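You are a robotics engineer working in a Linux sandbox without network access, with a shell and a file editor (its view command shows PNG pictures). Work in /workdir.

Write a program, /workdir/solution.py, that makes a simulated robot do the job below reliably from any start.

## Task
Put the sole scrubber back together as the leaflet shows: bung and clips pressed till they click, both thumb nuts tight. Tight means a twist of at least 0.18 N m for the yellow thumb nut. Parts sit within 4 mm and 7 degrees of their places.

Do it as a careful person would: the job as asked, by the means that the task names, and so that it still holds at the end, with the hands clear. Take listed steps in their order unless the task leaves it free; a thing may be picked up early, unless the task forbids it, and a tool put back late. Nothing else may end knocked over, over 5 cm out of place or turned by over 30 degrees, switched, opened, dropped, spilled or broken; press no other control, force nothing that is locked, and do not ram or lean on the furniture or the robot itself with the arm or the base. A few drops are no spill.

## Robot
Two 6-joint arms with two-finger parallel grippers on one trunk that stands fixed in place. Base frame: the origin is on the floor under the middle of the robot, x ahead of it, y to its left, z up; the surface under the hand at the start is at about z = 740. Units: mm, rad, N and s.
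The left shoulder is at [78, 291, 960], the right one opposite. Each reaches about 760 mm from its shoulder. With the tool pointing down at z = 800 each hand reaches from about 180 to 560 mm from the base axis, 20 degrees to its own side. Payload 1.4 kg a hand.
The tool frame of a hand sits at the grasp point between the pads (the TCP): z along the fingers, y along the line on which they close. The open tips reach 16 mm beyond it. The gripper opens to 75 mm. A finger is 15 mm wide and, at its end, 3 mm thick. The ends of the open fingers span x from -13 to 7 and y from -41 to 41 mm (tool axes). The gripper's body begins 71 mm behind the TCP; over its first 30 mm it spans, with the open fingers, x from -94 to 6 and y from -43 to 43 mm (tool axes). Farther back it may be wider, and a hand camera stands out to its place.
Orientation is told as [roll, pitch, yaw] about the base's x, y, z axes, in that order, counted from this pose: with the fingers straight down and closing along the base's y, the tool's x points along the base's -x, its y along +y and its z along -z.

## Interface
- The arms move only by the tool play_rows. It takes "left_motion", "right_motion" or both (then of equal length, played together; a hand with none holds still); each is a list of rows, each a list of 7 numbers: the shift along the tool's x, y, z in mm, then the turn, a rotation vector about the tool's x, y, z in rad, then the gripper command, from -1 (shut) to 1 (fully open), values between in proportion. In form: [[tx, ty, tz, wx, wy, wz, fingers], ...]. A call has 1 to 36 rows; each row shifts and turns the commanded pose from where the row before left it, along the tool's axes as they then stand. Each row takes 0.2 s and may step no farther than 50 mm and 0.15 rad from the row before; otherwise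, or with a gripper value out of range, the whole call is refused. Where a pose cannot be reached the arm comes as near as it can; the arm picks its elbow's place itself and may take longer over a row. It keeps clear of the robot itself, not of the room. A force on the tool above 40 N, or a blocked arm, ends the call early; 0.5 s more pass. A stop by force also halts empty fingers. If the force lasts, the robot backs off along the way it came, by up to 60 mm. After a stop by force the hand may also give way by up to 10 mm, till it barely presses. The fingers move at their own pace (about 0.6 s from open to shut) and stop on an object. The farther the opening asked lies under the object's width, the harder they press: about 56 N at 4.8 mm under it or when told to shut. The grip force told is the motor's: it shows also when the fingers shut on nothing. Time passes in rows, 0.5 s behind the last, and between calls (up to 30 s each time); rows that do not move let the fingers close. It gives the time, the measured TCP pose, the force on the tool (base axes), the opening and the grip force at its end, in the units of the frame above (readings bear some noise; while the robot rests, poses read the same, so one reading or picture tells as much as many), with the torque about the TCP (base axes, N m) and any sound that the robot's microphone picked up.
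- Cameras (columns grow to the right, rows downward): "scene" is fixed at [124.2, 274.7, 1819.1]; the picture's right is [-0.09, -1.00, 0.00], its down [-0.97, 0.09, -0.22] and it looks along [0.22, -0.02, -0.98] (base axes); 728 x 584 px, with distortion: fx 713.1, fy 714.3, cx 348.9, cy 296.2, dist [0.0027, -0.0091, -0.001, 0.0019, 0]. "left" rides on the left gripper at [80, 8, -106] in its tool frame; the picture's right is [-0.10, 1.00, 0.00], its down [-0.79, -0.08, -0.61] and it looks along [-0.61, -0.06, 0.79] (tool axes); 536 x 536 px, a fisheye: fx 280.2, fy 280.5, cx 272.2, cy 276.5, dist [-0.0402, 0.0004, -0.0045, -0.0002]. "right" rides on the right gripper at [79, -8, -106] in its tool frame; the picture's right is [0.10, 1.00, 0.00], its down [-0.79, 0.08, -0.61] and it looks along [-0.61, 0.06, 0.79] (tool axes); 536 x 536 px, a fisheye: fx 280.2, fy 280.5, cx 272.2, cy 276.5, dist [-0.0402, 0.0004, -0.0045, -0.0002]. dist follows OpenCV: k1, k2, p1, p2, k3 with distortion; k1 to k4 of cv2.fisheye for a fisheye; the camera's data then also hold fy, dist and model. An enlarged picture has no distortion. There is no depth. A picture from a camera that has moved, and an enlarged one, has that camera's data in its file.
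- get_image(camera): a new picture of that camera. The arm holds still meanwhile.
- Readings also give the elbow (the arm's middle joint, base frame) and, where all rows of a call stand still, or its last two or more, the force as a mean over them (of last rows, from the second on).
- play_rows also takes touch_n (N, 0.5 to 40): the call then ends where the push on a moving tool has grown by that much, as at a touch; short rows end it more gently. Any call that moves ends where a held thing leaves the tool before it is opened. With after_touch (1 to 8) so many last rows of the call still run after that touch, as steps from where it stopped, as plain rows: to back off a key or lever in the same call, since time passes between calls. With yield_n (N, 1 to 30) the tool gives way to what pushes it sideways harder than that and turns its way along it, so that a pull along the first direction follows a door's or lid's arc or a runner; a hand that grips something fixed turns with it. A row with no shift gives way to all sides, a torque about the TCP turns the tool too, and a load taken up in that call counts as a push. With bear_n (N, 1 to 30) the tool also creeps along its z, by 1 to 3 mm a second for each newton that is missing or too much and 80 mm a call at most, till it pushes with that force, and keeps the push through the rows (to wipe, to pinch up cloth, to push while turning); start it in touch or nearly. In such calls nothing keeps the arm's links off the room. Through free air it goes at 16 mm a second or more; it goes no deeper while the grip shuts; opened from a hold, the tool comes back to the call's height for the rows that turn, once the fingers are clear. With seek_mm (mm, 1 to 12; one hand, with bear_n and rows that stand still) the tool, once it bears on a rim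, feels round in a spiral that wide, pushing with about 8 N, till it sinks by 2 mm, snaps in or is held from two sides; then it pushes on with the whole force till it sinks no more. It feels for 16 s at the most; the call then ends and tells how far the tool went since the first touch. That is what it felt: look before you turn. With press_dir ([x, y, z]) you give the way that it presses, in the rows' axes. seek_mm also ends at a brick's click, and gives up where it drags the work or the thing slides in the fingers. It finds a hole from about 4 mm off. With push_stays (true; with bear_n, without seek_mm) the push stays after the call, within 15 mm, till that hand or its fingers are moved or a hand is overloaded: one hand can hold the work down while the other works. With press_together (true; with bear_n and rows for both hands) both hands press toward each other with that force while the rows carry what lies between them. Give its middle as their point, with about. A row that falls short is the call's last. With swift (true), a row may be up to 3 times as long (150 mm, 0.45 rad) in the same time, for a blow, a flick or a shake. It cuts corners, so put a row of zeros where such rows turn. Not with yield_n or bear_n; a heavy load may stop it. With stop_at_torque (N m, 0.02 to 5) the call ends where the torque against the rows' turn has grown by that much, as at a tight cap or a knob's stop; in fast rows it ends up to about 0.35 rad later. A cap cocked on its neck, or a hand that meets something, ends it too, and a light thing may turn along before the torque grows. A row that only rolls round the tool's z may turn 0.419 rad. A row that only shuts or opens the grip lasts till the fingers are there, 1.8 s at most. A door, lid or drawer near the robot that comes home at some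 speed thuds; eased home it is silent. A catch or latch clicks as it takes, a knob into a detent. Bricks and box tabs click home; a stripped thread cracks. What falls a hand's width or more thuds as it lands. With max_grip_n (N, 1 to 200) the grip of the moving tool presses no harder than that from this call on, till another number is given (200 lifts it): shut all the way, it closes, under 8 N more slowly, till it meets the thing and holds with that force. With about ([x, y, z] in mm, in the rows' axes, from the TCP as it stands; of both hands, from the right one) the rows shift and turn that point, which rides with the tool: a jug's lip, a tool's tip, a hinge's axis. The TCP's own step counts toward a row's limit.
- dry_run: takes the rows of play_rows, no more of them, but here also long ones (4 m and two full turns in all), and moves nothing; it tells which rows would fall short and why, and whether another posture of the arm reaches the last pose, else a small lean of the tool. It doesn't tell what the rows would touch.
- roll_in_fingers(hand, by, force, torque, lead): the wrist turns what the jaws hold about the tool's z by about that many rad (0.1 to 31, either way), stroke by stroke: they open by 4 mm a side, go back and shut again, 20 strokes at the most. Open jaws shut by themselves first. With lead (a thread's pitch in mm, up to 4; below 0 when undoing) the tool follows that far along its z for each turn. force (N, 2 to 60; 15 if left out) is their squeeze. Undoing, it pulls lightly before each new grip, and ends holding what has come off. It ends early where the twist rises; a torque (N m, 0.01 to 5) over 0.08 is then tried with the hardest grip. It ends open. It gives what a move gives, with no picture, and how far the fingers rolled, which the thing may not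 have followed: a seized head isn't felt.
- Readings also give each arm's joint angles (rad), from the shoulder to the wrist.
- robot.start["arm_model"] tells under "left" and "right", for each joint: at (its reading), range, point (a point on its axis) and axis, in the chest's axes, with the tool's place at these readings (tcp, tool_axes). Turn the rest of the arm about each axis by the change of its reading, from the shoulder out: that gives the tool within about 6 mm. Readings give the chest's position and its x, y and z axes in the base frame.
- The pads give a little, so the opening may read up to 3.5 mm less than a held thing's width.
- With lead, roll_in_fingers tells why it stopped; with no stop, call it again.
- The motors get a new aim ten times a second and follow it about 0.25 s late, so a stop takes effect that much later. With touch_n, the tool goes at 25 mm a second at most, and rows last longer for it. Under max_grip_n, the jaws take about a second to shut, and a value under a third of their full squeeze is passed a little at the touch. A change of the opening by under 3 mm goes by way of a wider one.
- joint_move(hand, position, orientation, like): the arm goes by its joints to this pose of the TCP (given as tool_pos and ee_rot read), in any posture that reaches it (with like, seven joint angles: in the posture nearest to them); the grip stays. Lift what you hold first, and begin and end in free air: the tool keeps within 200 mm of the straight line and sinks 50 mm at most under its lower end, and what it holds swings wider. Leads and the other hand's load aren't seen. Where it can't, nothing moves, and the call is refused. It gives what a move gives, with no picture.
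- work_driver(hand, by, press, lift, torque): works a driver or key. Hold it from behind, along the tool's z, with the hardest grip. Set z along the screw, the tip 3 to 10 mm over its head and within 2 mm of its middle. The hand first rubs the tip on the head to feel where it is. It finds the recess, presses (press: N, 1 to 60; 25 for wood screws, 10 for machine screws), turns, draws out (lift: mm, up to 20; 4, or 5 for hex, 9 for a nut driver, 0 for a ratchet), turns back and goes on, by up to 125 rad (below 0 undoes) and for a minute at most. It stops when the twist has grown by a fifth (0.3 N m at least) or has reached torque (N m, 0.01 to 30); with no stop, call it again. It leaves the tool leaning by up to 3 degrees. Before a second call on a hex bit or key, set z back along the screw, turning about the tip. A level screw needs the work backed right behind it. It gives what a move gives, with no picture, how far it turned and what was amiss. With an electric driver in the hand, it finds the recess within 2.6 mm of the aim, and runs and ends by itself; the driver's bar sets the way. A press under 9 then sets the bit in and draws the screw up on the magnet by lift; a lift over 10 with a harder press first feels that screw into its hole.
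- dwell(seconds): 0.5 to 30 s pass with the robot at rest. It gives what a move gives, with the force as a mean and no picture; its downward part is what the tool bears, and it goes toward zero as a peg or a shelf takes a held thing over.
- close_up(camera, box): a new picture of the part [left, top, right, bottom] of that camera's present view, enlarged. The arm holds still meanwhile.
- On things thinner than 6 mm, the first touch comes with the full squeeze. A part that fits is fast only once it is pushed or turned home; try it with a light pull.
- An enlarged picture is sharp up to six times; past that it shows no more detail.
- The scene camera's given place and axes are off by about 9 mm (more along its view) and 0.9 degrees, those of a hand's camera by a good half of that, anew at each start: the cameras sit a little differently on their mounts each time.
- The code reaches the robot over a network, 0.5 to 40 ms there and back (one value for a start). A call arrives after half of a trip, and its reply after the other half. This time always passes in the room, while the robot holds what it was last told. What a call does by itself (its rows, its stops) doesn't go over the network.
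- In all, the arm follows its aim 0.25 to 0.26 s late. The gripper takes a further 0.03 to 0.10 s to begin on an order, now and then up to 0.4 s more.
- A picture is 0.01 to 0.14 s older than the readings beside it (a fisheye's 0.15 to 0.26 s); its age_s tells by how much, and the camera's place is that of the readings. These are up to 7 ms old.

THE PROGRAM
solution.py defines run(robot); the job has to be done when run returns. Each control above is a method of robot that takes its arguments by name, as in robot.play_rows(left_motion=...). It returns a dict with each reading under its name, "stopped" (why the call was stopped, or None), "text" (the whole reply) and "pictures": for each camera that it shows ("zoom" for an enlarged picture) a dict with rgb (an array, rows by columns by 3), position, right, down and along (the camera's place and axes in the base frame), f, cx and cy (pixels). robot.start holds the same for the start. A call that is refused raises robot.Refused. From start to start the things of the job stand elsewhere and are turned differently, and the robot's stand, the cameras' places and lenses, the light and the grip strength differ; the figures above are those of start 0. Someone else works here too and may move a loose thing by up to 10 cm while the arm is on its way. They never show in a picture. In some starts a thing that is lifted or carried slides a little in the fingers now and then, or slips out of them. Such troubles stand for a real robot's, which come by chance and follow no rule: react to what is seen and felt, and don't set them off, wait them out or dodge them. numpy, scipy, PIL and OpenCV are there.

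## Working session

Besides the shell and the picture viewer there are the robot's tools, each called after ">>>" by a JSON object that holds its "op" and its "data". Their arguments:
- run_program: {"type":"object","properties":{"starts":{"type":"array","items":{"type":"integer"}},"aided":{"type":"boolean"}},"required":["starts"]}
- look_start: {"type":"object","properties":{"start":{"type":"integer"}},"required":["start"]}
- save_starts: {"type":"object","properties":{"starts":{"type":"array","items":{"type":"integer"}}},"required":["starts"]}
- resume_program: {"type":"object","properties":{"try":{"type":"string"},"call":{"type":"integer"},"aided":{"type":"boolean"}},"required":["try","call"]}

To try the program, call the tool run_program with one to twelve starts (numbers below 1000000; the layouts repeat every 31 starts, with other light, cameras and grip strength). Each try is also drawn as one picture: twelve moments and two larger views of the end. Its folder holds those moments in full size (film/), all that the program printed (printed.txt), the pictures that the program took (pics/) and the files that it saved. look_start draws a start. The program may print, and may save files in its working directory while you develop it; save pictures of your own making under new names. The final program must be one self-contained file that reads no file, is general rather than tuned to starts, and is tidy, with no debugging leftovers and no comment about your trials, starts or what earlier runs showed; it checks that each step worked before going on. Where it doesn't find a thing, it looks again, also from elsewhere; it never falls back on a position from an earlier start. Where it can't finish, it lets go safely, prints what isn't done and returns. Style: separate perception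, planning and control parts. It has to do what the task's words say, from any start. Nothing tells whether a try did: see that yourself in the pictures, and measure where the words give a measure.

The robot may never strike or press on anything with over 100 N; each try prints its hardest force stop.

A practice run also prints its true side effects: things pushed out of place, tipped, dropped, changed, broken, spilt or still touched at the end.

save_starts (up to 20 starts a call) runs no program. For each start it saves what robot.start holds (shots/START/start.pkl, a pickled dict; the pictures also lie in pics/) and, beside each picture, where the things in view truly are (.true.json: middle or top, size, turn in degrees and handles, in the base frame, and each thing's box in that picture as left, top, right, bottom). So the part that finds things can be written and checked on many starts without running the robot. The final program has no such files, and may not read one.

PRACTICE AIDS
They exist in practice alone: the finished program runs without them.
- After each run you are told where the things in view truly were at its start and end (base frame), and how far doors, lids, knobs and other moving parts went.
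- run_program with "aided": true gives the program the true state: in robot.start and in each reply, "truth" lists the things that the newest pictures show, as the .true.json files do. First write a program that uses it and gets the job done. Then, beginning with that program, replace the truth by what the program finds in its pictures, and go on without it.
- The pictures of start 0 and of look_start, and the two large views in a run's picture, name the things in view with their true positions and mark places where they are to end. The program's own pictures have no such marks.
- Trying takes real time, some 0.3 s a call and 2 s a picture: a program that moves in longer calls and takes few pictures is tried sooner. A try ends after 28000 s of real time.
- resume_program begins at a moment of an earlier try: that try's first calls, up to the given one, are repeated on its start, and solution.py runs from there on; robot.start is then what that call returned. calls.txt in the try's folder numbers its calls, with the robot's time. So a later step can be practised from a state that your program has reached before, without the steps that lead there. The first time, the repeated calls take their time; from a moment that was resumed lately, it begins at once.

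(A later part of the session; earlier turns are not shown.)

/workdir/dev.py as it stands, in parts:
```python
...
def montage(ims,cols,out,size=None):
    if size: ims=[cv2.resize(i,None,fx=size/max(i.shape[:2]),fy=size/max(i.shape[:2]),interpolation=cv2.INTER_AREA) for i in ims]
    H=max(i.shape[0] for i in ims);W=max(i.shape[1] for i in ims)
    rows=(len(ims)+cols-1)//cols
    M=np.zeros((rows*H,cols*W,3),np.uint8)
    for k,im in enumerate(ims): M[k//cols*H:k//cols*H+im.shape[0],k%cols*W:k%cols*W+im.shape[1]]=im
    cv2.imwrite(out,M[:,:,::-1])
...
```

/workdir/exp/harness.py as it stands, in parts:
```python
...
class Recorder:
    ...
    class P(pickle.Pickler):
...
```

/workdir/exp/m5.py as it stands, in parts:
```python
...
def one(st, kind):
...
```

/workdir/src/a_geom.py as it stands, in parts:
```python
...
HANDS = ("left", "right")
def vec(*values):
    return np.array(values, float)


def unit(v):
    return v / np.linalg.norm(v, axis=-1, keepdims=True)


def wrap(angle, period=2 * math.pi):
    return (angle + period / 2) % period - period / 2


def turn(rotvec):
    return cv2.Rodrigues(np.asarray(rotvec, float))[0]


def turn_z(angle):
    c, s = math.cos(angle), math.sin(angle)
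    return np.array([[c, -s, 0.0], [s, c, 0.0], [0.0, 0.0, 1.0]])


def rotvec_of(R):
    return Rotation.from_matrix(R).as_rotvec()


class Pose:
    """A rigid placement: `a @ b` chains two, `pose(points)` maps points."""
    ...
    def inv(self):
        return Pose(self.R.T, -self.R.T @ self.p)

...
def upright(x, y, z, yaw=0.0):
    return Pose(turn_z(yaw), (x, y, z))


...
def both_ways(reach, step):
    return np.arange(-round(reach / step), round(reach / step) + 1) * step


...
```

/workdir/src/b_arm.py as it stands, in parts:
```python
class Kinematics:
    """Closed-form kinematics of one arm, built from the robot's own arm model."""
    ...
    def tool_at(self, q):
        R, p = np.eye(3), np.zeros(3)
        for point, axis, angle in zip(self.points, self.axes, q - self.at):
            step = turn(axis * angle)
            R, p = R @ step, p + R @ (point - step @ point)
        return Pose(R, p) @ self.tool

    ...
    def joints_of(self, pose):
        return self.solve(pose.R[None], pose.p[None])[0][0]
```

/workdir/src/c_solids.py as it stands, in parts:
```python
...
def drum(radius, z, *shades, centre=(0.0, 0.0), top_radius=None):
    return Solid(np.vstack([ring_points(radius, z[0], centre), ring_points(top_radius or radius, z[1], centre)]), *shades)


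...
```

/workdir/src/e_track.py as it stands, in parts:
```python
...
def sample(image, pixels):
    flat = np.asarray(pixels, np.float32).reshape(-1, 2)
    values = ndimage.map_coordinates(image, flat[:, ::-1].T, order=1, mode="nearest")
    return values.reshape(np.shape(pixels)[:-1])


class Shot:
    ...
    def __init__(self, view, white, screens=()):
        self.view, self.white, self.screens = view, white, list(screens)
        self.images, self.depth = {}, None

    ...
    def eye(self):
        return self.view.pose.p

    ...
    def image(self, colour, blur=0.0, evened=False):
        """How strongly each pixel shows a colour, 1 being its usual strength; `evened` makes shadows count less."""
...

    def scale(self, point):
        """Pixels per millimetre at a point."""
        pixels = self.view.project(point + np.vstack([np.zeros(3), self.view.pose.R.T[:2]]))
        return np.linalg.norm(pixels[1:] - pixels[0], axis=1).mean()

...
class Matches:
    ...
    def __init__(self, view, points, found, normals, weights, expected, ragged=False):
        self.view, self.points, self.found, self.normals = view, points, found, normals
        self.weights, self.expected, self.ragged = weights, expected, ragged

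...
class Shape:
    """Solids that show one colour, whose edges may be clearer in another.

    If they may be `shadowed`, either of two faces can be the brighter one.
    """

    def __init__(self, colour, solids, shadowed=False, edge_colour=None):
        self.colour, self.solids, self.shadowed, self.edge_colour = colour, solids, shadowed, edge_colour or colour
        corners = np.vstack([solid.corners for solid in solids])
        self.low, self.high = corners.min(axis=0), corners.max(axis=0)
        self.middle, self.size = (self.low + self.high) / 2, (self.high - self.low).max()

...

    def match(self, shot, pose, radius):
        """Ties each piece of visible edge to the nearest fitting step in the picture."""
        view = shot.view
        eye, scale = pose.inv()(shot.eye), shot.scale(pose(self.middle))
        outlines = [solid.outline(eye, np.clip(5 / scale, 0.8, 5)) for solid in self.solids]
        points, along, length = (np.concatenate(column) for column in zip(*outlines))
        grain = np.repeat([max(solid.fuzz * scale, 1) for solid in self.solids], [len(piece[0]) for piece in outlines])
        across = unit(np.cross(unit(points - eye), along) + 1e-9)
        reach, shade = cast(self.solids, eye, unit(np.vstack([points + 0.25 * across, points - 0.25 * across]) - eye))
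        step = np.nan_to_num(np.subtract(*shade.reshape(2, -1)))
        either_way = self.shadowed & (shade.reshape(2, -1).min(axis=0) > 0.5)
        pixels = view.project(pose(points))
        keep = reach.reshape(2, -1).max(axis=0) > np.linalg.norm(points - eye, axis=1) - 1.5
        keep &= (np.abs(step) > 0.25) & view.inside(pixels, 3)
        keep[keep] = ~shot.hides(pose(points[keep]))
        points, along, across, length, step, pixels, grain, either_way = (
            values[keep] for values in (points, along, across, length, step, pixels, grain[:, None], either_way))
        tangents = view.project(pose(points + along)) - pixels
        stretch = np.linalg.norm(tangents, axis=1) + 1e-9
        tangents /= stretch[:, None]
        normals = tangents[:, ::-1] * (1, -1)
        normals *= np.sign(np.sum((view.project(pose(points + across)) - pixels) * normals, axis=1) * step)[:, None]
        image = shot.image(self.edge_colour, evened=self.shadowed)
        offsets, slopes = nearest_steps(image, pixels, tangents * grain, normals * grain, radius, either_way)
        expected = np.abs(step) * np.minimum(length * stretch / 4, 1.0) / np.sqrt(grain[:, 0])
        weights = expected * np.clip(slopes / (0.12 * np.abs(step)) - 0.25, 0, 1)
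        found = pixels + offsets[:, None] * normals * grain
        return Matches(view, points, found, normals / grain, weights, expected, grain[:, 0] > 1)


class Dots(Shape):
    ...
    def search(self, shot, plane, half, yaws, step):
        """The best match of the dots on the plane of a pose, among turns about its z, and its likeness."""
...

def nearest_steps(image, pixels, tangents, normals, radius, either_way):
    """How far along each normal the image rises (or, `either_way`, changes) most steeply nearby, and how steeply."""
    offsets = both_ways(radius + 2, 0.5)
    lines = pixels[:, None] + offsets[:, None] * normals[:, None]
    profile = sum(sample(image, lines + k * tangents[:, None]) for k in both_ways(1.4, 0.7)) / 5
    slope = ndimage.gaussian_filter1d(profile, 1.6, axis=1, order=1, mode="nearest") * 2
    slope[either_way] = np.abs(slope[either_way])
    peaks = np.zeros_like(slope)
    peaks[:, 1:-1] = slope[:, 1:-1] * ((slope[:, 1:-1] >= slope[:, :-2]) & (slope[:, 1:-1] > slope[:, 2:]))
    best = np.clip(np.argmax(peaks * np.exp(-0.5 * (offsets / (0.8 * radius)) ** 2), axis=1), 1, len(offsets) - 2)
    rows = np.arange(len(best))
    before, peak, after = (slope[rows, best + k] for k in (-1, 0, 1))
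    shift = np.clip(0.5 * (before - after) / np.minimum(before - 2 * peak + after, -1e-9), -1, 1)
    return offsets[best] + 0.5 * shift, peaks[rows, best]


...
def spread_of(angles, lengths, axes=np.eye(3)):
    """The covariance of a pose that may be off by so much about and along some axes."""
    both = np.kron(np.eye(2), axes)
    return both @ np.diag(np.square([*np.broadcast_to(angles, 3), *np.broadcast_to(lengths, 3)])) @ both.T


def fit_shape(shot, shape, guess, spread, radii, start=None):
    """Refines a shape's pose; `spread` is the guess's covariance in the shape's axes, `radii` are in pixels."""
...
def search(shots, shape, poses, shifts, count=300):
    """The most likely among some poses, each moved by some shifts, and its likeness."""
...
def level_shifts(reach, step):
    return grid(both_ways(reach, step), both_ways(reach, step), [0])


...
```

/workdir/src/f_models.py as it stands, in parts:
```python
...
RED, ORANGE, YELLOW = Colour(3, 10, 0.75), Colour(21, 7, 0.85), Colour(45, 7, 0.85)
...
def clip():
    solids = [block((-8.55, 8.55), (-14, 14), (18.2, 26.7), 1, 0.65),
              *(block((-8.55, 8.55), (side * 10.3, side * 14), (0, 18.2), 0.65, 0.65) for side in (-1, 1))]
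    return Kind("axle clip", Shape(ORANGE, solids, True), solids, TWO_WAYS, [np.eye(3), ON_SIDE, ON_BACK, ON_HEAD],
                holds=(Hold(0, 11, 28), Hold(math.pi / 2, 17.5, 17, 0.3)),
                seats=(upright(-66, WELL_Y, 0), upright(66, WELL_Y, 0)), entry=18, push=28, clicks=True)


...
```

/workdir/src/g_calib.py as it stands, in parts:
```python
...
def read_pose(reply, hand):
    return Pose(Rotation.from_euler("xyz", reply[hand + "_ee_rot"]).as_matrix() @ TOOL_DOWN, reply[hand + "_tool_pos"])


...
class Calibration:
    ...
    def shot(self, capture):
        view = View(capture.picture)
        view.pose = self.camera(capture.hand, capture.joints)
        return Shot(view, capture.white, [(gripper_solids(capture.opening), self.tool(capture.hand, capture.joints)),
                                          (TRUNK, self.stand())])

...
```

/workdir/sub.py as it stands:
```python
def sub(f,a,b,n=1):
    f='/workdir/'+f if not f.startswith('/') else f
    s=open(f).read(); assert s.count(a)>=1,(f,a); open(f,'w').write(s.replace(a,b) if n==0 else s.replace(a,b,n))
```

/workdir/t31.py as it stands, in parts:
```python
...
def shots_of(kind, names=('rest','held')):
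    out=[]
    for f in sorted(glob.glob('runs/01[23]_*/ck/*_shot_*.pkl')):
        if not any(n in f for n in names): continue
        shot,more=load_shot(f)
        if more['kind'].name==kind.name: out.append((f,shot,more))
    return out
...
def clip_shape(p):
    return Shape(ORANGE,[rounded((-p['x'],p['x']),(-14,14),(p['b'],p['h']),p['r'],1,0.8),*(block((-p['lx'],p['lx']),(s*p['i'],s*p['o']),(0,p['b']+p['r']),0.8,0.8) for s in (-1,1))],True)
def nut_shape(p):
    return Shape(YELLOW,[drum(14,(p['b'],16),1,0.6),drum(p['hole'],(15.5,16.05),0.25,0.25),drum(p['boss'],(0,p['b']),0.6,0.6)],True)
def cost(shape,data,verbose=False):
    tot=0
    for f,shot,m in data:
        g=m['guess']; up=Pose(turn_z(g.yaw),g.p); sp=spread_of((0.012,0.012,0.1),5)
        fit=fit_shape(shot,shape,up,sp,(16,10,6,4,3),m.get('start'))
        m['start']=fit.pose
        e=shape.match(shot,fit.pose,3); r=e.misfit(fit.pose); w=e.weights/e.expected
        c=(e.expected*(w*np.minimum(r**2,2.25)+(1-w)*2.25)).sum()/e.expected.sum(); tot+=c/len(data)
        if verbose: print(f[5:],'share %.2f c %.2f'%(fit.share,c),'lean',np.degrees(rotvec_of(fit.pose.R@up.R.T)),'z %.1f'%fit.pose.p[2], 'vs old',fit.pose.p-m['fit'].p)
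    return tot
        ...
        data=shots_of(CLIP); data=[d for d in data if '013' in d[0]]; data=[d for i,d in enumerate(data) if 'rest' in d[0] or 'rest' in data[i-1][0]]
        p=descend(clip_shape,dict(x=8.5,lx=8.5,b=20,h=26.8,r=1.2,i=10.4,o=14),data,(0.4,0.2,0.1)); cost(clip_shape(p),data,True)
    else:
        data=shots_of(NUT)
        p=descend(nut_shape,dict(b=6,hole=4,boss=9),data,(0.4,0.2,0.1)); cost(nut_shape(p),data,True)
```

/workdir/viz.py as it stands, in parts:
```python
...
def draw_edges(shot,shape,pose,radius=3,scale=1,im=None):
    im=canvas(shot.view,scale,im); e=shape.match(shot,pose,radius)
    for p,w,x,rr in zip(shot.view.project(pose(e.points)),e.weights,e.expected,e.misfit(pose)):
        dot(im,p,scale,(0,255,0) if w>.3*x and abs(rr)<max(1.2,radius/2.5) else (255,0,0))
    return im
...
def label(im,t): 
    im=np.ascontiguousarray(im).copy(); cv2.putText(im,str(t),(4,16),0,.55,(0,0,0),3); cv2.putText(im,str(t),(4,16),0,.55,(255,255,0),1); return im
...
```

View /workdir/tmp/a.png

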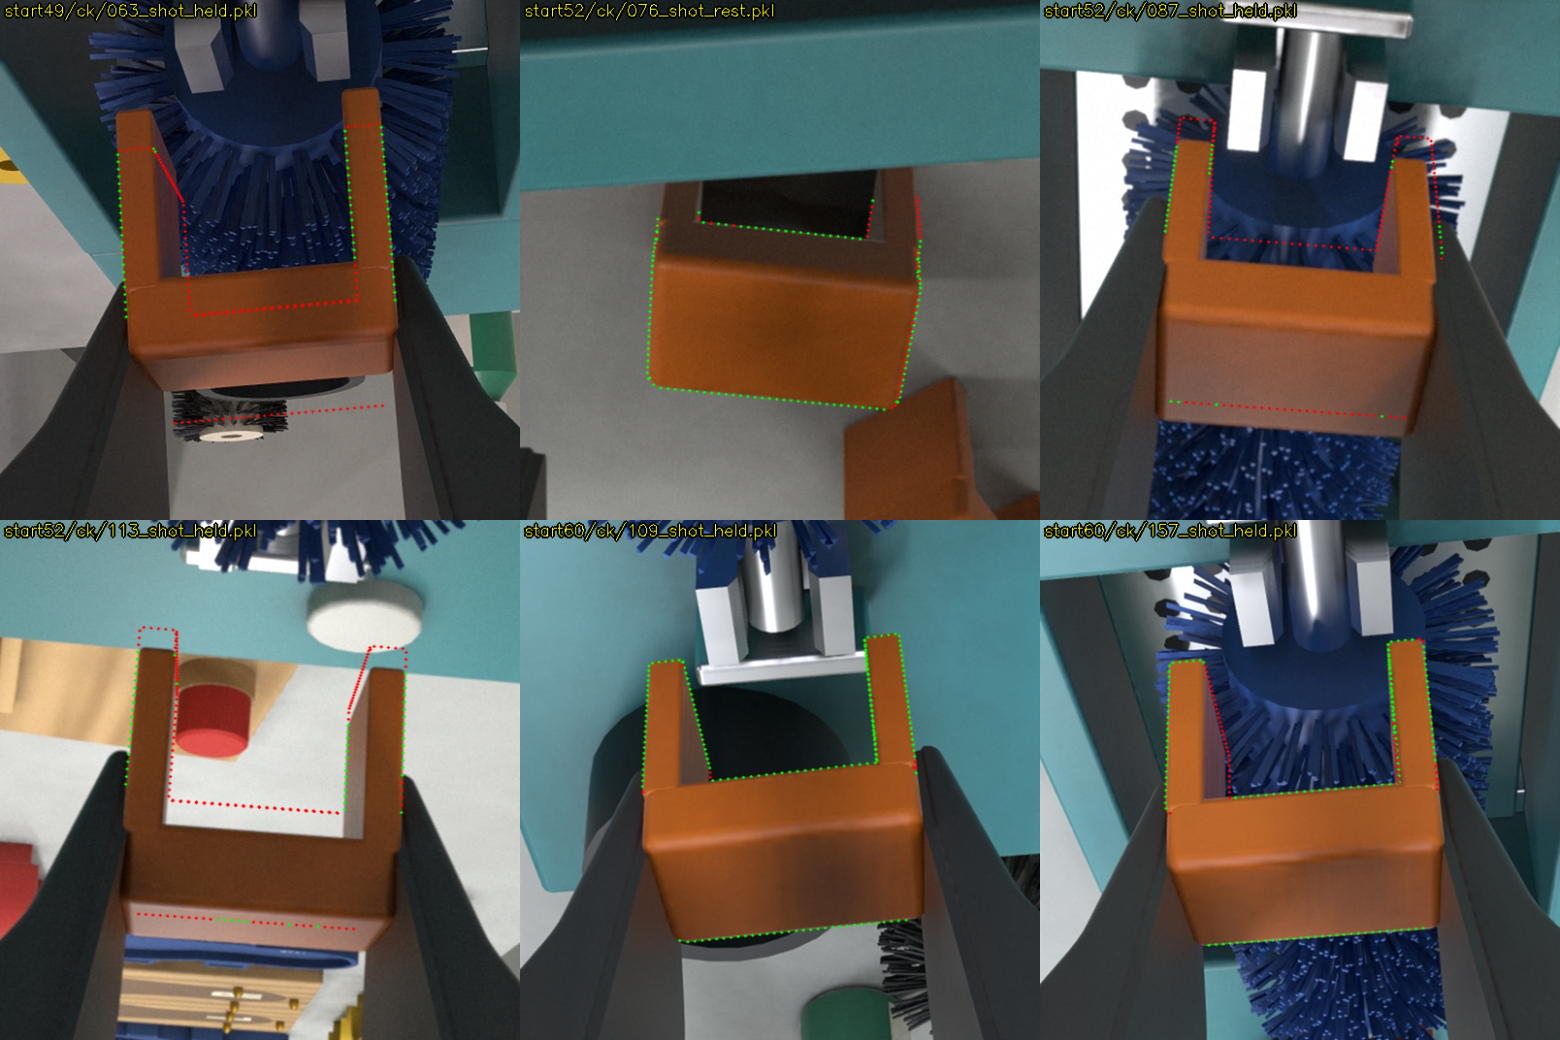

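```bash
cd /workdir && python3 - <<'E'
from sub import sub
sub('src/e_track.py','''    def match(self, shot, pose, radius):
        """Ties each piece of visible edge''','''    def nearby(self, shot, poses, reach):
        """The likeliest of some poses, when each may shift across the view by up to `reach` mm."""
        across = shot.view.pose.R.T
        pose, _ = search([shot], self, poses, level_shifts(reach, self.size / 30) @ across, 500)
        return search([shot], self, [pose], level_shifts(self.size / 30, self.size / 120) @ across, 1500)[0]

    def match(self, shot, pose, radius):
        """Ties each piece of visible edge''')
sub('src/e_track.py','''    def match(self, shot, pose, radius):
        """Ties each visible dot''','''    def nearby(self, shot, poses, reach):
        found = [self.search(shot, pose, 0.6 * self.size + reach, both_ways(0.04, 0.04), 1.0) for pose in poses]
        return max(found, key=lambda pair: pair[1])[0]

    def match(self, shot, pose, radius):
        """Ties each visible dot''')
sub('t31.py',"fit=fit_shape(shot,shape,up,sp,(16,10,6,4,3),m.get('start'))","fit=fit_shape(shot,shape,up,sp,(12,8,5,4,3),m.get('start') or shape.nearby(shot,[up],5))")
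sub('t31.py',"drum(14,(p['b'],16),1,0.6)","drum(15,(p['b'],16),1,0.6)")
sub('t31.py',"dict(b=6,hole=4,boss=9)","dict(b=5,hole=4.3,boss=10.2)")
sub('t31.py',"dict(x=8.5,lx=8.5,b=20,h=26.8,r=1.2,i=10.4,o=14)","dict(x=8.5,lx=8.5,b=18.4,h=26.8,r=1.2,i=10.3,o=14)")
E
(time python3 t31.py clip > tmp/clip.txt 2>&1 &) ; time python3 t31.py nut; sleep 30; cat tmp/clip.txt
```

```text
0.4 {'b': 5.4, 'hole': 3.9, 'boss': 8.6} 1.09
0.2 {'b': 5.4, 'hole': 3.9, 'boss': 8.6} 1.09
0.1 {'b': 5.4, 'hole': 3.9, 'boss': 8.5} 1.088
013_start16/ck/051_shot_rest.pkl share 0.53 c 1.20 lean [ 0.03 -0.01 -1.4 ] z -70.5 vs old [-1.83  0.6  -2.07]
013_start16/ck/062_shot_held.pkl share 0.67 c 0.85 lean [-0.23 -0.2  -2.61] z 86.7 vs old [ 0.11  2.   -1.25]
013_start16/ck/065_shot_held.pkl share 0.63 c 0.91 lean [ 0.04 -0.14 -3.02] z 86.6 vs old [-0.86  1.74 -1.19]
013_start2/ck/050_shot_rest.pkl share 0.61 c 0.98 lean [0.35 0.24 3.37] z -70.2 vs old [-0.83  1.73 -2.04]
013_start2/ck/058_shot_held.pkl share 0.51 c 1.27 lean [ 0.47 -0.07  0.17] z 89.0 vs old [-0.39 -0.94  0.12]
013_start2/ck/061_shot_held.pkl share 0.44 c 1.36 lean [ 0.13  0.2  -0.61] z 86.1 vs old [ 0.13 -0.89  0.04]
0.4 {'x': 8.5, 'lx': 8.1, 'b': 18.4, 'h': 27.2, 'r': 1.2, 'i': 10.3, 'o': 14} 0.781
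0.2 {'x': 8.5, 'lx': 8.5, 'b': 18.4, 'h': 27.2, 'r': 1.2, 'i': 10.1, 'o': 14} 0.705
0.1 {'x': 8.5, 'lx': 8.6, 'b': 18.5, 'h': 27.2, 'r': 1.2, 'i': 10.2, 'o': 14} 0.677
013_start49/ck/055_shot_rest.pkl share 0.76 c 0.63 lean [ 0.12 -0.26  4.48] z -70.6 vs old [-0.03 -0.35  0.23]
013_start49/ck/063_shot_held.pkl share 0.61 c 0.97 lean [-0.39 -0.08  1.62] z 27.6 vs old [5.6  0.39 0.93]
013_start52/ck/076_shot_rest.pkl share 0.71 c 0.78 lean [-0.07 -0.07 -1.05] z -72.7 vs old [0.05 0.13 0.57]
013_start52/ck/087_shot_held.pkl share 0.65 c 0.89 lean [ 0.01 -0.19 -0.14] z 34.2 vs old [-2.56  0.04 -1.38]
013_start52/ck/102_shot_rest.pkl share 0.88 c 0.46 lean [-0.05 -0.15 -5.94] z -72.7 vs old [0.17 0.03 0.14]
013_start52/ck/113_shot_held.pkl share 0.67 c 0.96 lean [ 0.17 -0.14  0.27] z 35.8 vs old [-1.87 -0.35 -0.65]
013_start60/ck/099_shot_rest.pkl share 0.81 c 0.54 lean [ 0.03 -0.39 -1.99] z -73.0 vs old [-0.14 -0.02  0.64]
013_start60/ck/109_shot_held.pkl share 0.98 c 0.17 lean [-0.09 -0.11  1.97] z 35.0 vs old [-0.39  0.11  1.18]
013_start60/ck/146_shot_rest.pkl share 0.75 c 0.67 lean [-0.27 -0.27 -3.14] z -72.3 vs old [-0.23  0.07  0.55]
013_start60/ck/157_shot_held.pkl share 0.77 c 0.68 lean [0.27 0.26 1.35] z 34.7 vs old [0.2  0.14 0.34]
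real	0m11.225s
user	0m10.861s
sys	0m0.164s

real	0m29.457s
user	0m29.287s
sys	0m0.176s
```

```bash
cd /workdir && cat > t32.py <<'E'
from t31 import *
data=shots_of(CLIP); data=[d for d in data if '013' in d[0]]; data=[d for i,d in enumerate(data) if 'rest' in d[0] or 'rest' in data[i-1][0]]
sh=clip_shape({'x': 8.5, 'lx': 8.6, 'b': 18.5, 'h': 27.2, 'r': 1.2, 'i': 10.2, 'o': 14})
cost(sh,data); ims=[]
for f,shot,m in data:
    if any(k in f for k in ('063','087','113')):
        ims.append(label(draw_edges(shot,sh,m['start']),f[9:]))
        ims.append(np.repeat(np.uint8(np.clip(shot.image(ORANGE,evened=True),0,1)*255)[...,None],3,2))
data=shots_of(NUT); sh=nut_shape({'b': 5.4, 'hole': 3.9, 'boss': 8.5}); cost(sh,data)
for f,shot,m in data:
    if any(k in f for k in ('051','065','061')):
        ims.append(label(draw_edges(shot,sh,m['start']),f[9:]))
        ims.append(np.repeat(np.uint8(np.clip(shot.image(YELLOW,evened=True),0,1)*255)[...,None],3,2))
montage(ims,4,'tmp/a.png',440)
E
python3 t32.py
```

```text
(no output)
```

View /workdir/tmp/a.png

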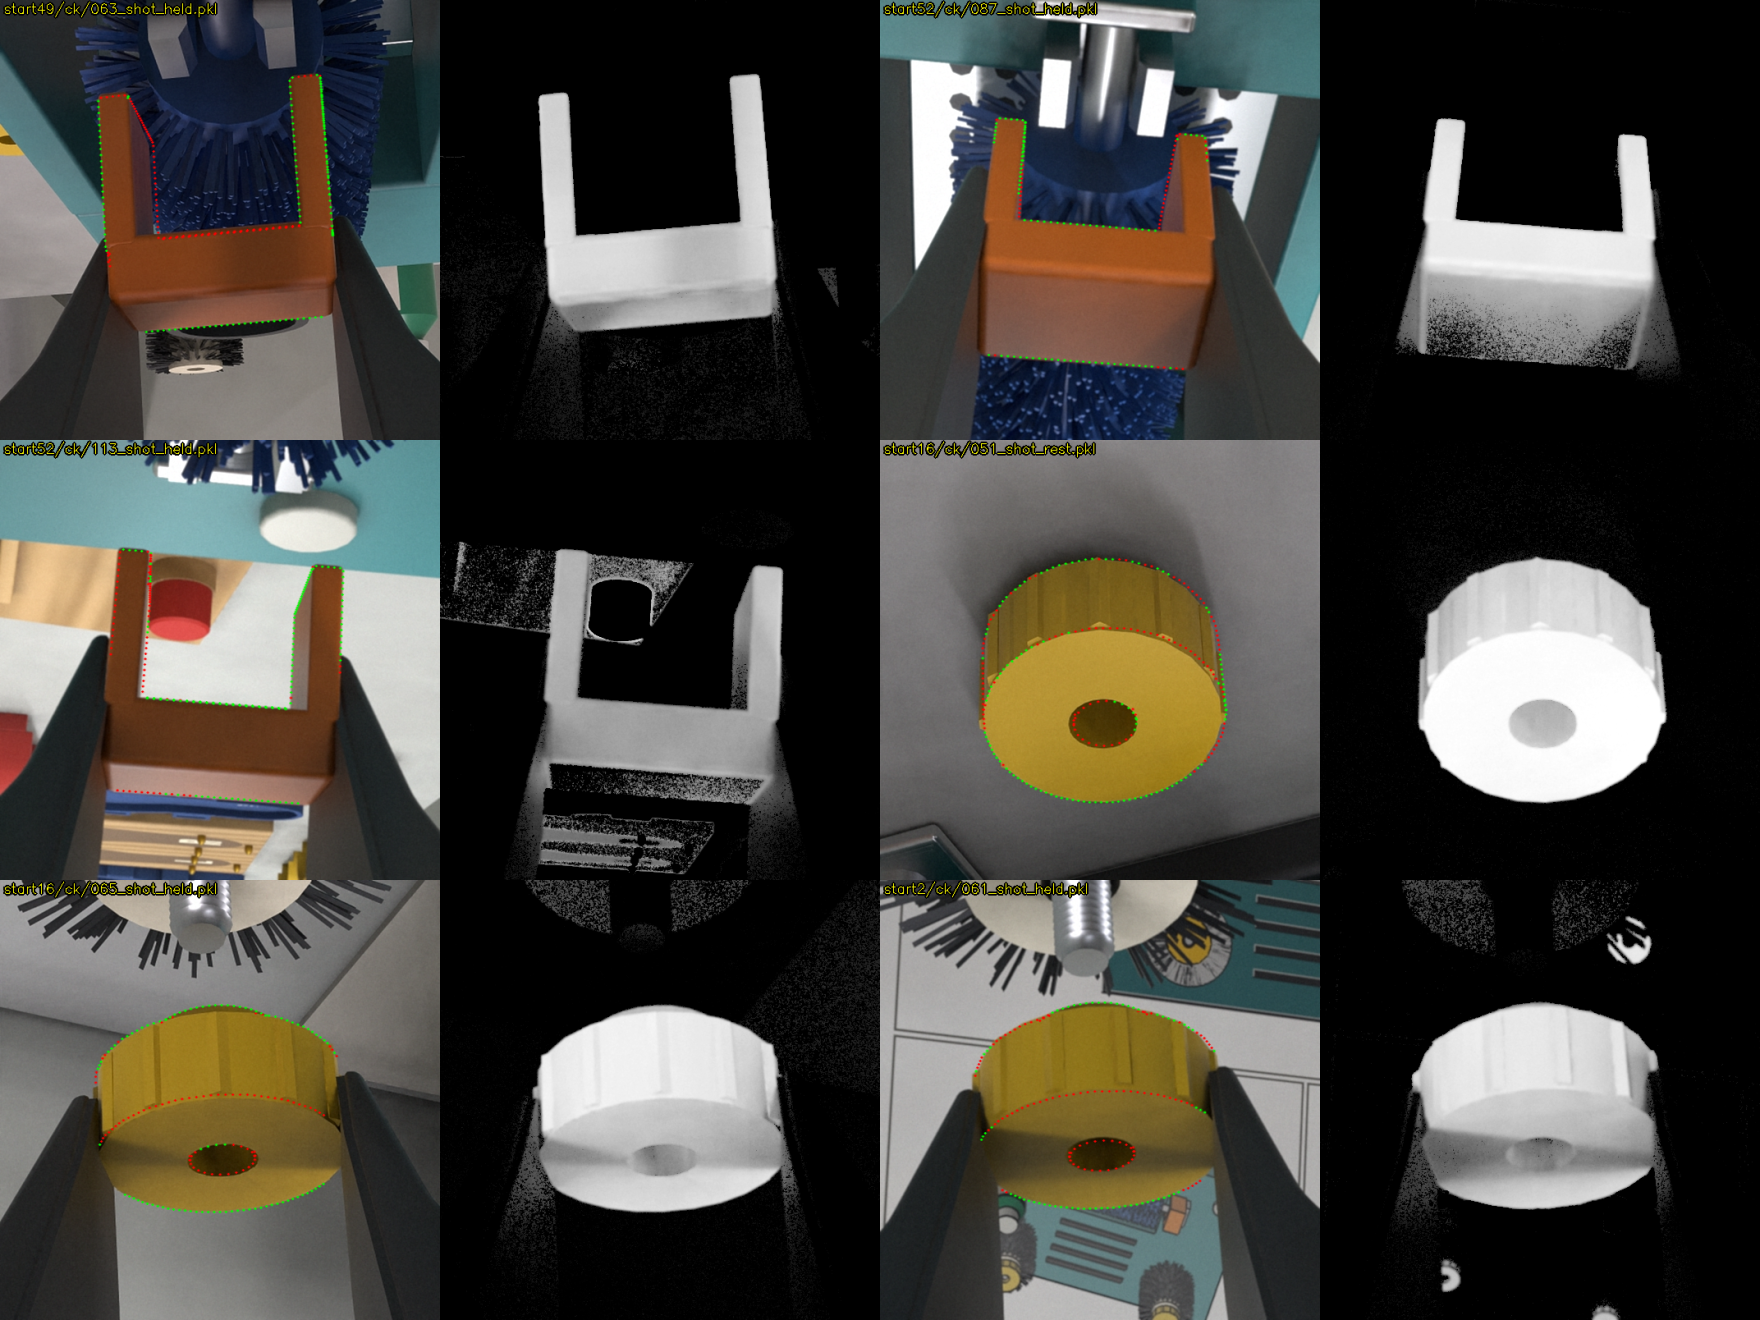

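```bash
cd /workdir && python3 - <<'E'
from sub import sub
sub('src/e_track.py','''        image = shot.image(self.edge_colour, evened=self.shadowed)
        offsets, slopes = nearest_steps(image, pixels, tangents * grain, normals * grain, radius, either_way)''','''        by_any_colour = self.glossy and radius < 5
        images = shot.channels() if by_any_colour else [shot.image(self.edge_colour, evened=self.glossy)]
        either_way |= by_any_colour & (grain[:, 0] == 1)
        offsets, slopes = nearest_steps(images, pixels, tangents * grain, normals * grain, radius, either_way)''')
sub('src/e_track.py','either_way = self.shadowed & (','either_way = self.glossy & (')
sub('src/e_track.py','''    If they may be `shadowed`, either of two faces can be the brighter one.''','''    If they are `glossy`, either of two faces can be the brighter one, and a face may mirror another colour.''')
sub('src/e_track.py','''    def __init__(self, colour, solids, shadowed=False, edge_colour=None):
        self.colour, self.solids, self.shadowed, self.edge_colour = colour, solids, shadowed, edge_colour or colour''','''    def __init__(self, colour, solids, glossy=False, edge_colour=None):
        self.colour, self.solids, self.glossy, self.edge_colour = colour, solids, glossy, edge_colour or colour''')
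sub('src/e_track.py','''    def scale(self, point):''','''    def channels(self):
        """Red, green and blue, evened so that steps in the shadow count as well."""
        if "channels" not in self.images:
            self.images["channels"] = cv2.split(np.log(self.view.rgb / self.white + np.float32(0.35)))
        return self.images["channels"]

    def scale(self, point):''')
sub('src/e_track.py','''def nearest_steps(image, pixels, tangents, normals, radius, either_way):
    """How far along each normal the image rises (or, `either_way`, changes) most steeply nearby, and how steeply."""''','''def nearest_steps(images, pixels, tangents, normals, radius, either_way):
    """How far along each normal some images rise (or, `either_way`, change) most steeply nearby, and how steeply."""''')
sub('src/e_track.py','''    profile = sum(sample(image, lines + k * tangents[:, None]) for k in both_ways(1.4, 0.7)) / 5
    slope = ndimage.gaussian_filter1d(profile, 1.6, axis=1, order=1, mode="nearest") * 2
    slope[either_way] = np.abs(slope[either_way])
''','''    profiles = [sum(sample(image, lines + k * tangents[:, None]) for k in both_ways(1.4, 0.7)) / 5 for image in images]
    slopes = ndimage.gaussian_filter1d(profiles, 1.6, axis=2, order=1, mode="nearest") * 2
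    slope = np.where(either_way[:, None], np.linalg.norm(slopes, axis=0), slopes[0])
''')
sub('src/e_track.py','''        by_any_colour = self.glossy and radius < 5
''','''        by_any_colour = self.glossy and radius < 5 and not any(solid.fuzz for solid in self.solids)
''')
sub('src/e_track.py','either_way |= by_any_colour & (grain[:, 0] == 1)','either_way |= by_any_colour')
sub('t31.py',"dict(b=5,hole=4.3,boss=10.2)","dict(b=5,hole=4.2,boss=9)")
sub('t31.py',"(12,8,5,4,3)","(9,6,4.5,3.5,3)")
E
(time python3 t31.py clip > tmp/clip.txt 2>&1 &) ; time python3 t31.py nut; sleep 40; cat tmp/clip.txt
```

```text
0.4 {'b': 5, 'hole': 4.6, 'boss': 9} 0.984
0.2 {'b': 5, 'hole': 4.2, 'boss': 9} 0.606
0.1 {'b': 5, 'hole': 4.3, 'boss': 9} 0.563
013_start16/ck/051_shot_rest.pkl share 0.91 c 0.29 lean [-0.63  0.39 -5.15] z -72.1 vs old [-3.66  1.33 -3.73]
013_start16/ck/062_shot_held.pkl share 0.87 c 0.43 lean [-0.72 -0.33 -1.87] z 86.0 vs old [ 0.23  3.42 -1.93]
013_start16/ck/065_shot_held.pkl share 0.93 c 0.26 lean [-0.41 -0.4  -3.23] z 85.9 vs old [-1.51  3.04 -1.88]
013_start2/ck/050_shot_rest.pkl share 0.81 c 0.50 lean [-0.33  0.1   3.68] z -71.4 vs old [-1.46  2.86 -3.18]
013_start2/ck/058_shot_held.pkl share 0.75 c 0.79 lean [ 0.68 -0.13 -0.22] z 87.7 vs old [ 0.43  1.43 -1.15]
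013_start2/ck/061_shot_held.pkl share 0.54 c 1.13 lean [ 0.4   0.21 -0.44] z 85.0 vs old [-0.38  1.21 -1.08]
0.4 {'x': 8.9, 'lx': 8.9, 'b': 18.4, 'h': 26.8, 'r': 1.2, 'i': 10.3, 'o': 14} 0.752
0.2 {'x': 8.7, 'lx': 8.9, 'b': 18.4, 'h': 27.0, 'r': 1.2, 'i': 10.1, 'o': 14} 0.652
0.1 {'x': 8.6, 'lx': 8.5, 'b': 18.4, 'h': 27.1, 'r': 1.3, 'i': 10.1, 'o': 13.9} 0.569
013_start49/ck/055_shot_rest.pkl share 0.90 c 0.32 lean [ 0.05 -0.32  4.54] z -70.6 vs old [ 0.02 -0.31  0.31]
013_start49/ck/063_shot_held.pkl share 0.54 c 1.12 lean [-0.46 -0.1   0.79] z 27.9 vs old [4.22 0.41 1.25]
013_start52/ck/076_shot_rest.pkl share 0.68 c 0.77 lean [ 0.05 -0.06 -1.11] z -73.2 vs old [ 0.15 -0.1   0.05]
013_start52/ck/087_shot_held.pkl share 0.86 c 0.42 lean [-0.05 -0.15  0.03] z 35.7 vs old [-1.25 -0.05  0.08]
013_start52/ck/102_shot_rest.pkl share 0.86 c 0.48 lean [ 0.11 -0.56 -5.63] z -72.8 vs old [ 0.15 -0.03  0.05]
013_start52/ck/113_shot_held.pkl share 0.80 c 0.62 lean [0.   0.07 0.6 ] z 36.5 vs old [ 0.14 -0.11  0.08]
013_start60/ck/099_shot_rest.pkl share 0.73 c 0.66 lean [-0.09 -0.09 -2.09] z -73.7 vs old [ 0.24 -0.03 -0.07]
013_start60/ck/109_shot_held.pkl share 0.88 c 0.39 lean [-0.11  0.42  1.76] z 35.6 vs old [-1.08  0.11  1.72]
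013_start60/ck/146_shot_rest.pkl share 0.79 c 0.65 lean [ 0.03  0.35 -3.24] z -72.7 vs old [-0.04 -0.09  0.09]
013_start60/ck/157_shot_held.pkl share 0.92 c 0.27 lean [-0.31 -0.11 -0.3 ] z 35.5 vs old [-0.67 -0.08  1.12]
real	0m10.360s
user	0m10.071s
sys	0m0.112s

real	0m42.372s
user	0m42.170s
sys	0m0.200s
```

```bash
cd /workdir && cat > t33.py <<'E'
from t31 import *
import re
LOG={}
def true_at(f,kind,near):
    run,call=re.search(r'runs/([^/]*)/ck/(\d+)',f).groups()
    if run not in LOG: LOG[run]={c:r.get('truth',[]) for c,n,kw,r in pickle.load(open(f'runs/{run}/log.pkl','rb'))['log']}
    L=LOG[run]; refs=[]
    for c in sorted(L):
        for t in L[c]:
            if 'sieve' in t['name'] and t['centre'][2]==786 or 'roller' in t['name'] and t['centre'][2]==820: refs.append((*t['centre'][:2],t['yaw']))
    x,y,yaw=np.array(refs[-20:]).T; yaw=wrap(np.mean(wrap(yaw+90,180)),180)-90
    W=(upright(x.mean(),y.mean(),812,math.radians(yaw))@upright(0,39,0)).inv()
    c=[(W(vec(*t['centre'])),t['tilt']) for t in L[int(call)] if kind.name in t['name']]
    return min(c,key=lambda p:np.linalg.norm(p[0]-near))
if __name__=='__main__':
  data=[d for d in shots_of(CLIP,('held',)) if '013' in d[0]]
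  for p in ({'x': 8.6, 'lx': 8.5, 'b': 18.4, 'h': 27.1, 'r': 1.3, 'i': 10.1, 'o': 13.9},{'x': 8.5, 'lx': 8.5, 'b': 18.5, 'h': 27.1, 'r': 1.2, 'i': 10.2, 'o': 14}):
    sh=clip_shape(p)
    for f,shot,m in data:
        g=m['guess']; out=''
        for sp in (0.005,0.05):
            fit=fit_shape(shot,sh,g if sp>0.01 else Pose(turn_z(g.yaw),g.p),spread_of((sp,sp,0.05),4),(9,6,4.5,3.5,3),sh.nearby(shot,[g],6))
            mid=fit.pose(CLIP.middle); t,tilt=true_at(f,CLIP,mid)
            out+=f' | {fit.share:.2f} err {(mid-t).round(1)} lean {math.degrees(fit.pose.lean):.1f}'
        print(f[9:26],'true tilt',tilt,out)
E
python3 t33.py
```

```text
start49/ck/063_sh true tilt 2  | 0.56 err [0.4 1.4 0.3] lean 0.2 | 0.89 err [1.  1.1 0. ] lean 2.3
start49/ck/075_sh true tilt 21  | 0.41 err [ 1.   1.2 -1. ] lean 0.0 | 0.50 err [ 1.3  1.2 -1.2] lean 1.5
start49/ck/087_sh true tilt 32  | 0.57 err [1.1 0.8 0. ] lean 0.2 | 0.68 err [ 1.1  0.9 -0.1] lean 2.1
start52/ck/087_sh true tilt 0  | 0.27 err [-0.8 -0.8 -2.2] lean 0.0 | 0.38 err [ 0.2 -0.6 -0.5] lean 1.1
start52/ck/113_sh true tilt 0  | 0.80 err [-2.5 -1.2 -0.2] lean 0.1 | 0.81 err [-2.5 -1.2 -0.2] lean 0.1
start60/ck/109_sh true tilt 0  | 0.90 err [ 0.7  0.4 -0. ] lean 0.1 | 0.87 err [ 0.7  0.5 -0.1] lean 0.6
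start60/ck/119_sh true tilt 4  | 0.67 err [ 0.8 -0.2 -0.9] lean 0.0 | 0.83 err [ 0.7 -0.2 -0.8] lean 2.4
start60/ck/131_sh true tilt 3  | 0.71 err [ 0.9  0.  -0.6] lean 0.1 | 0.87 err [ 0.8 -0.  -0.4] lean 2.9
start60/ck/157_sh true tilt 0  | 0.92 err [0.1 1.4 0.8] lean 0.2 | 0.91 err [0.1 1.4 0.8] lean 0.4
start60/ck/168_sh true tilt 4  | 0.77 err [0.3 0.5 0.5] lean 0.1 | 0.89 err [-0.1  0.6  0.6] lean 3.9
start60/ck/179_sh true tilt 4  | 0.49 err [-0.3  0.5  0.6] lean 0.1 | 0.89 err [-0.1  0.2  0.6] lean 4.3
start49/ck/063_sh true tilt 2  | 0.57 err [1.3 1.4 0.1] lean 0.2 | 0.77 err [ 1.4  1.1 -0.1] lean 2.9
start49/ck/075_sh true tilt 21  | 0.33 err [ 0.3  1.2 -0.8] lean 0.0 | 0.38 err [ 0.5  1.2 -0.8] lean 0.2
start49/ck/087_sh true tilt 32  | 0.56 err [2.  0.7 0.3] lean 0.2 | 0.70 err [ 1.1  0.8 -0.1] lean 2.6
start52/ck/087_sh true tilt 0  | 0.78 err [-1.  -0.7  0.4] lean 0.1 | 0.78 err [-1.  -0.7  0.4] lean 0.3
start52/ck/113_sh true tilt 0  | 0.85 err [-2.5 -1.2 -0.2] lean 0.1 | 0.83 err [-2.6 -1.2 -0.2] lean 0.4
start60/ck/109_sh true tilt 0  | 0.78 err [ 1.3  0.4 -0.7] lean 0.1 | 0.80 err [ 1.3  0.4 -0.7] lean 0.2
start60/ck/119_sh true tilt 4  | 0.59 err [ 1.3 -0.2 -2. ] lean 0.0 | 0.87 err [ 1.4 -0.2 -1.2] lean 3.4
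start60/ck/131_sh true tilt 3  | 0.59 err [ 1.3 -0.1 -1.7] lean 0.1 | 0.86 err [ 1.5 -0.1 -1.1] lean 3.1
start60/ck/157_sh true tilt 0  | 0.69 err [0.6 1.4 0.6] lean 0.1 | 0.76 err [0.6 1.4 0.6] lean 1.1
start60/ck/168_sh true tilt 4  | 0.66 err [0.7 0.5 0.3] lean 0.1 | 0.78 err [0.4 0.6 0.3] lean 4.8
start60/ck/179_sh true tilt 4  | 0.64 err [1.  0.2 0.1] lean 0.1 | 0.75 err [0.4 0.2 0.3] lean 5.2
```

```bash
cd /workdir && cat > t34.py <<'E'
from dev import *
rows=[];real=[]
for run in ('013_start60','013_start52','013_start39','013_start16'):
    D=pickle.load(open(f'runs/{run}/log.pkl','rb')); st=D['start']; K={h:Kinematics(st,h) for h in HANDS}; cmd={h:read_pose(st,h) for h in HANDS}; ok={h:True for h in HANDS}; t=0
    for c,n,kw,r in D['log']:
        real.append((n=='play_rows',r['time_s']-t,r['real_s'],len(kw.get('left_motion',kw.get('right_motion',[]))))); t=r['time_s']
        if n!='play_rows': continue
        h='left' if 'left_motion' in kw else 'right'
        for row in kw[h+'_motion']: cmd[h]=cmd[h]@Pose(turn(row[3:6]),row[:3])
        if 'seek_mm' in kw: ok[h]=False
        if r['stopped'] and 'measured one' in r['stopped']: cmd[h]=read_pose(r,h); ok[h]=True
        if not ok[h] or run=='013_start16' and c>72: continue
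        k=K[h]; q=k.joints_of(read_pose(r,h)); T=k.tool_at(q)
        J=np.array([[*(k.tool_at(q+s).p-T.p)/1000,*rotvec_of(k.tool_at(q+s).R@T.R.T)] for s in np.eye(6)*1e-4]).T/1e-4
        w=-np.r_[r[h+'_force'],r[h+'_moment']]
        rows.append(np.r_[k.joints_of(cmd[h])-q,J.T@w])
A=np.array(rows); print(len(A))
for j in range(6):
    X=np.c_[A[:,6+j],np.ones(len(A))]; co=np.linalg.lstsq(X,A[:,j],rcond=None)[0]
    print(j,'K',round(1/co[0],1),'bias',np.degrees(co[1]).round(2),'rms deg',np.degrees(np.std(A[:,j]-X@co)).round(2),'of',np.degrees(A[:,j].std()).round(2))
R=np.array(real,float); P=R[R[:,0]==1]; P=P[P[:,1]<12]
print('real = a + b*rows',np.linalg.lstsq(np.c_[np.ones(len(P)),P[:,3]],P[:,2],rcond=None)[0],'pictures',R[R[:,0]==0][:,2].mean())
E
python3 t34.py
```

```text
Traceback (most recent call last):
  File "/workdir/t34.py", line 6, in <module>
    real.append((n=='play_rows',r['time_s']-t,r['real_s'],len(kw.get('left_motion',kw.get('right_motion',[]))))); t=r['time_s']
                                ~^^^^^^^^^^
KeyError: 'time_s'
```

```bash
cd /workdir && sed -i "s/r\['time_s'\]/r.get('time_s',t)/g" t34.py && python3 t34.py
```

```text
302
0 K 219.1 bias -0.06 rms deg 0.21 of 0.22
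1 K 168.5 bias 0.0 rms deg 0.69 of 0.73
2 K 107.2 bias -0.18 rms deg 0.59 of 0.73
3 K -595.2 bias 0.06 rms deg 0.55 of 0.55
4 K 295.7 bias 0.01 rms deg 0.37 of 0.38
5 K 65.0 bias -0.03 rms deg 0.27 of 0.27
real = a + b*rows [1.7  0.24] pictures 2.1768911338987804
```

```bash
cd /workdir && grep -h "base r\|believed" runs/013_start39/notes.txt | sed -n '12,40p' | cut -c1-150 | tail -12; echo; grep -h "base [lr]" runs/013_start52/notes.txt | tail -9 | cut -c1-150; python3 - <<'E'
from t33 import *
for f,shot,m in shots_of(BOTTLE,('held','done')):
    fit=fit_shape(shot,BOTTLE.shape,m['guess'],spread_of(0.03,4),(9,6,4.5,3.5,3),BOTTLE.shape.nearby(shot,[m['guess']],6))
    mid=fit.pose(BOTTLE.middle); t,tilt=true_at(f,BOTTLE,mid); print(f[9:],round(fit.share,2),mid-t,tilt,math.degrees(fit.pose.lean), unit(mid-shot.eye))
E
```

```text
[ 86  362s]   base right share 0.97 amount 249 True [-0.18 -0.18 -0.11] [-0.03  0.45  0.8 ] chi 2.2
[ 98  424s]   base right share 0.97 amount 239 True [-0.19 -0.13 -0.1 ] [-0.16 -0.09  0.54] chi 1.5

[ 75  280s]   base right share 0.81 amount 138 True [ 1.18 -0.02 -0.39] [3.12 3.49 0.93] chi 16.0
[ 86  311s]   base right share 0.93 amount 328 True [0.2  0.34 0.21] [-2.51 -1.39  0.73] chi 8.5
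[ 98  369s]   base right share 0.90 amount 314 True [ 0.11  0.09 -0.04] [ 0.33 -0.25 -0.09] chi 0.8
[101  379s]   base right share 0.83 amount 52 True [-0.35 -0.36  0.05] [ 0.73 -1.66 -1.44] chi 4.2
[112  412s]   base right share 0.97 amount 347 True [ 0.08 -0.09  0.23] [-3.44 -2.06  1.43] chi 19.6
[124  450s]   base right share 0.97 amount 335 True [ 0.08 -0.3  -0.25] [0.99 0.71 0.23] chi 12.5
[127  461s]   base right share 0.68 amount 67 True [-0.14 -0.28 -0.18] [ 4.24 -1.66 -1.81] chi 7.1
[136  486s]   base right share 0.90 amount 148 True [-0.03  0.02  0.06] [-0.55  0.97  1.77] chi 1.9
[147  510s]   base right share 0.93 amount 238 True [-0.13 -0.06 -0.11] [1.02 0.   0.71] chi 4.1
start39/ck/076_shot_held.pkl 0.74 [-0.23 -2.29  4.67] 1 1.7148064212255305 [-0.48  0.62 -0.62]
start39/ck/087_shot_held.pkl 0.68 [ 0.16 -2.95  5.1 ] 2 1.3933606019339737 [-0.47  0.63 -0.63]
start39/ck/099_shot_held.pkl 0.71 [ 0.6  -3.78  5.01] 2 1.1589719077790583 [-0.47  0.62 -0.63]
start52/ck/137_shot_held.pkl 0.67 [ 1.86 -1.27  3.32] 0 2.4778573746663786 [-0.59  0.51 -0.63]
start52/ck/148_shot_done.pkl 0.71 [ 0.78 -0.66  2.01] 0 0.7801661688370529 [-0.49  0.43 -0.76]
```

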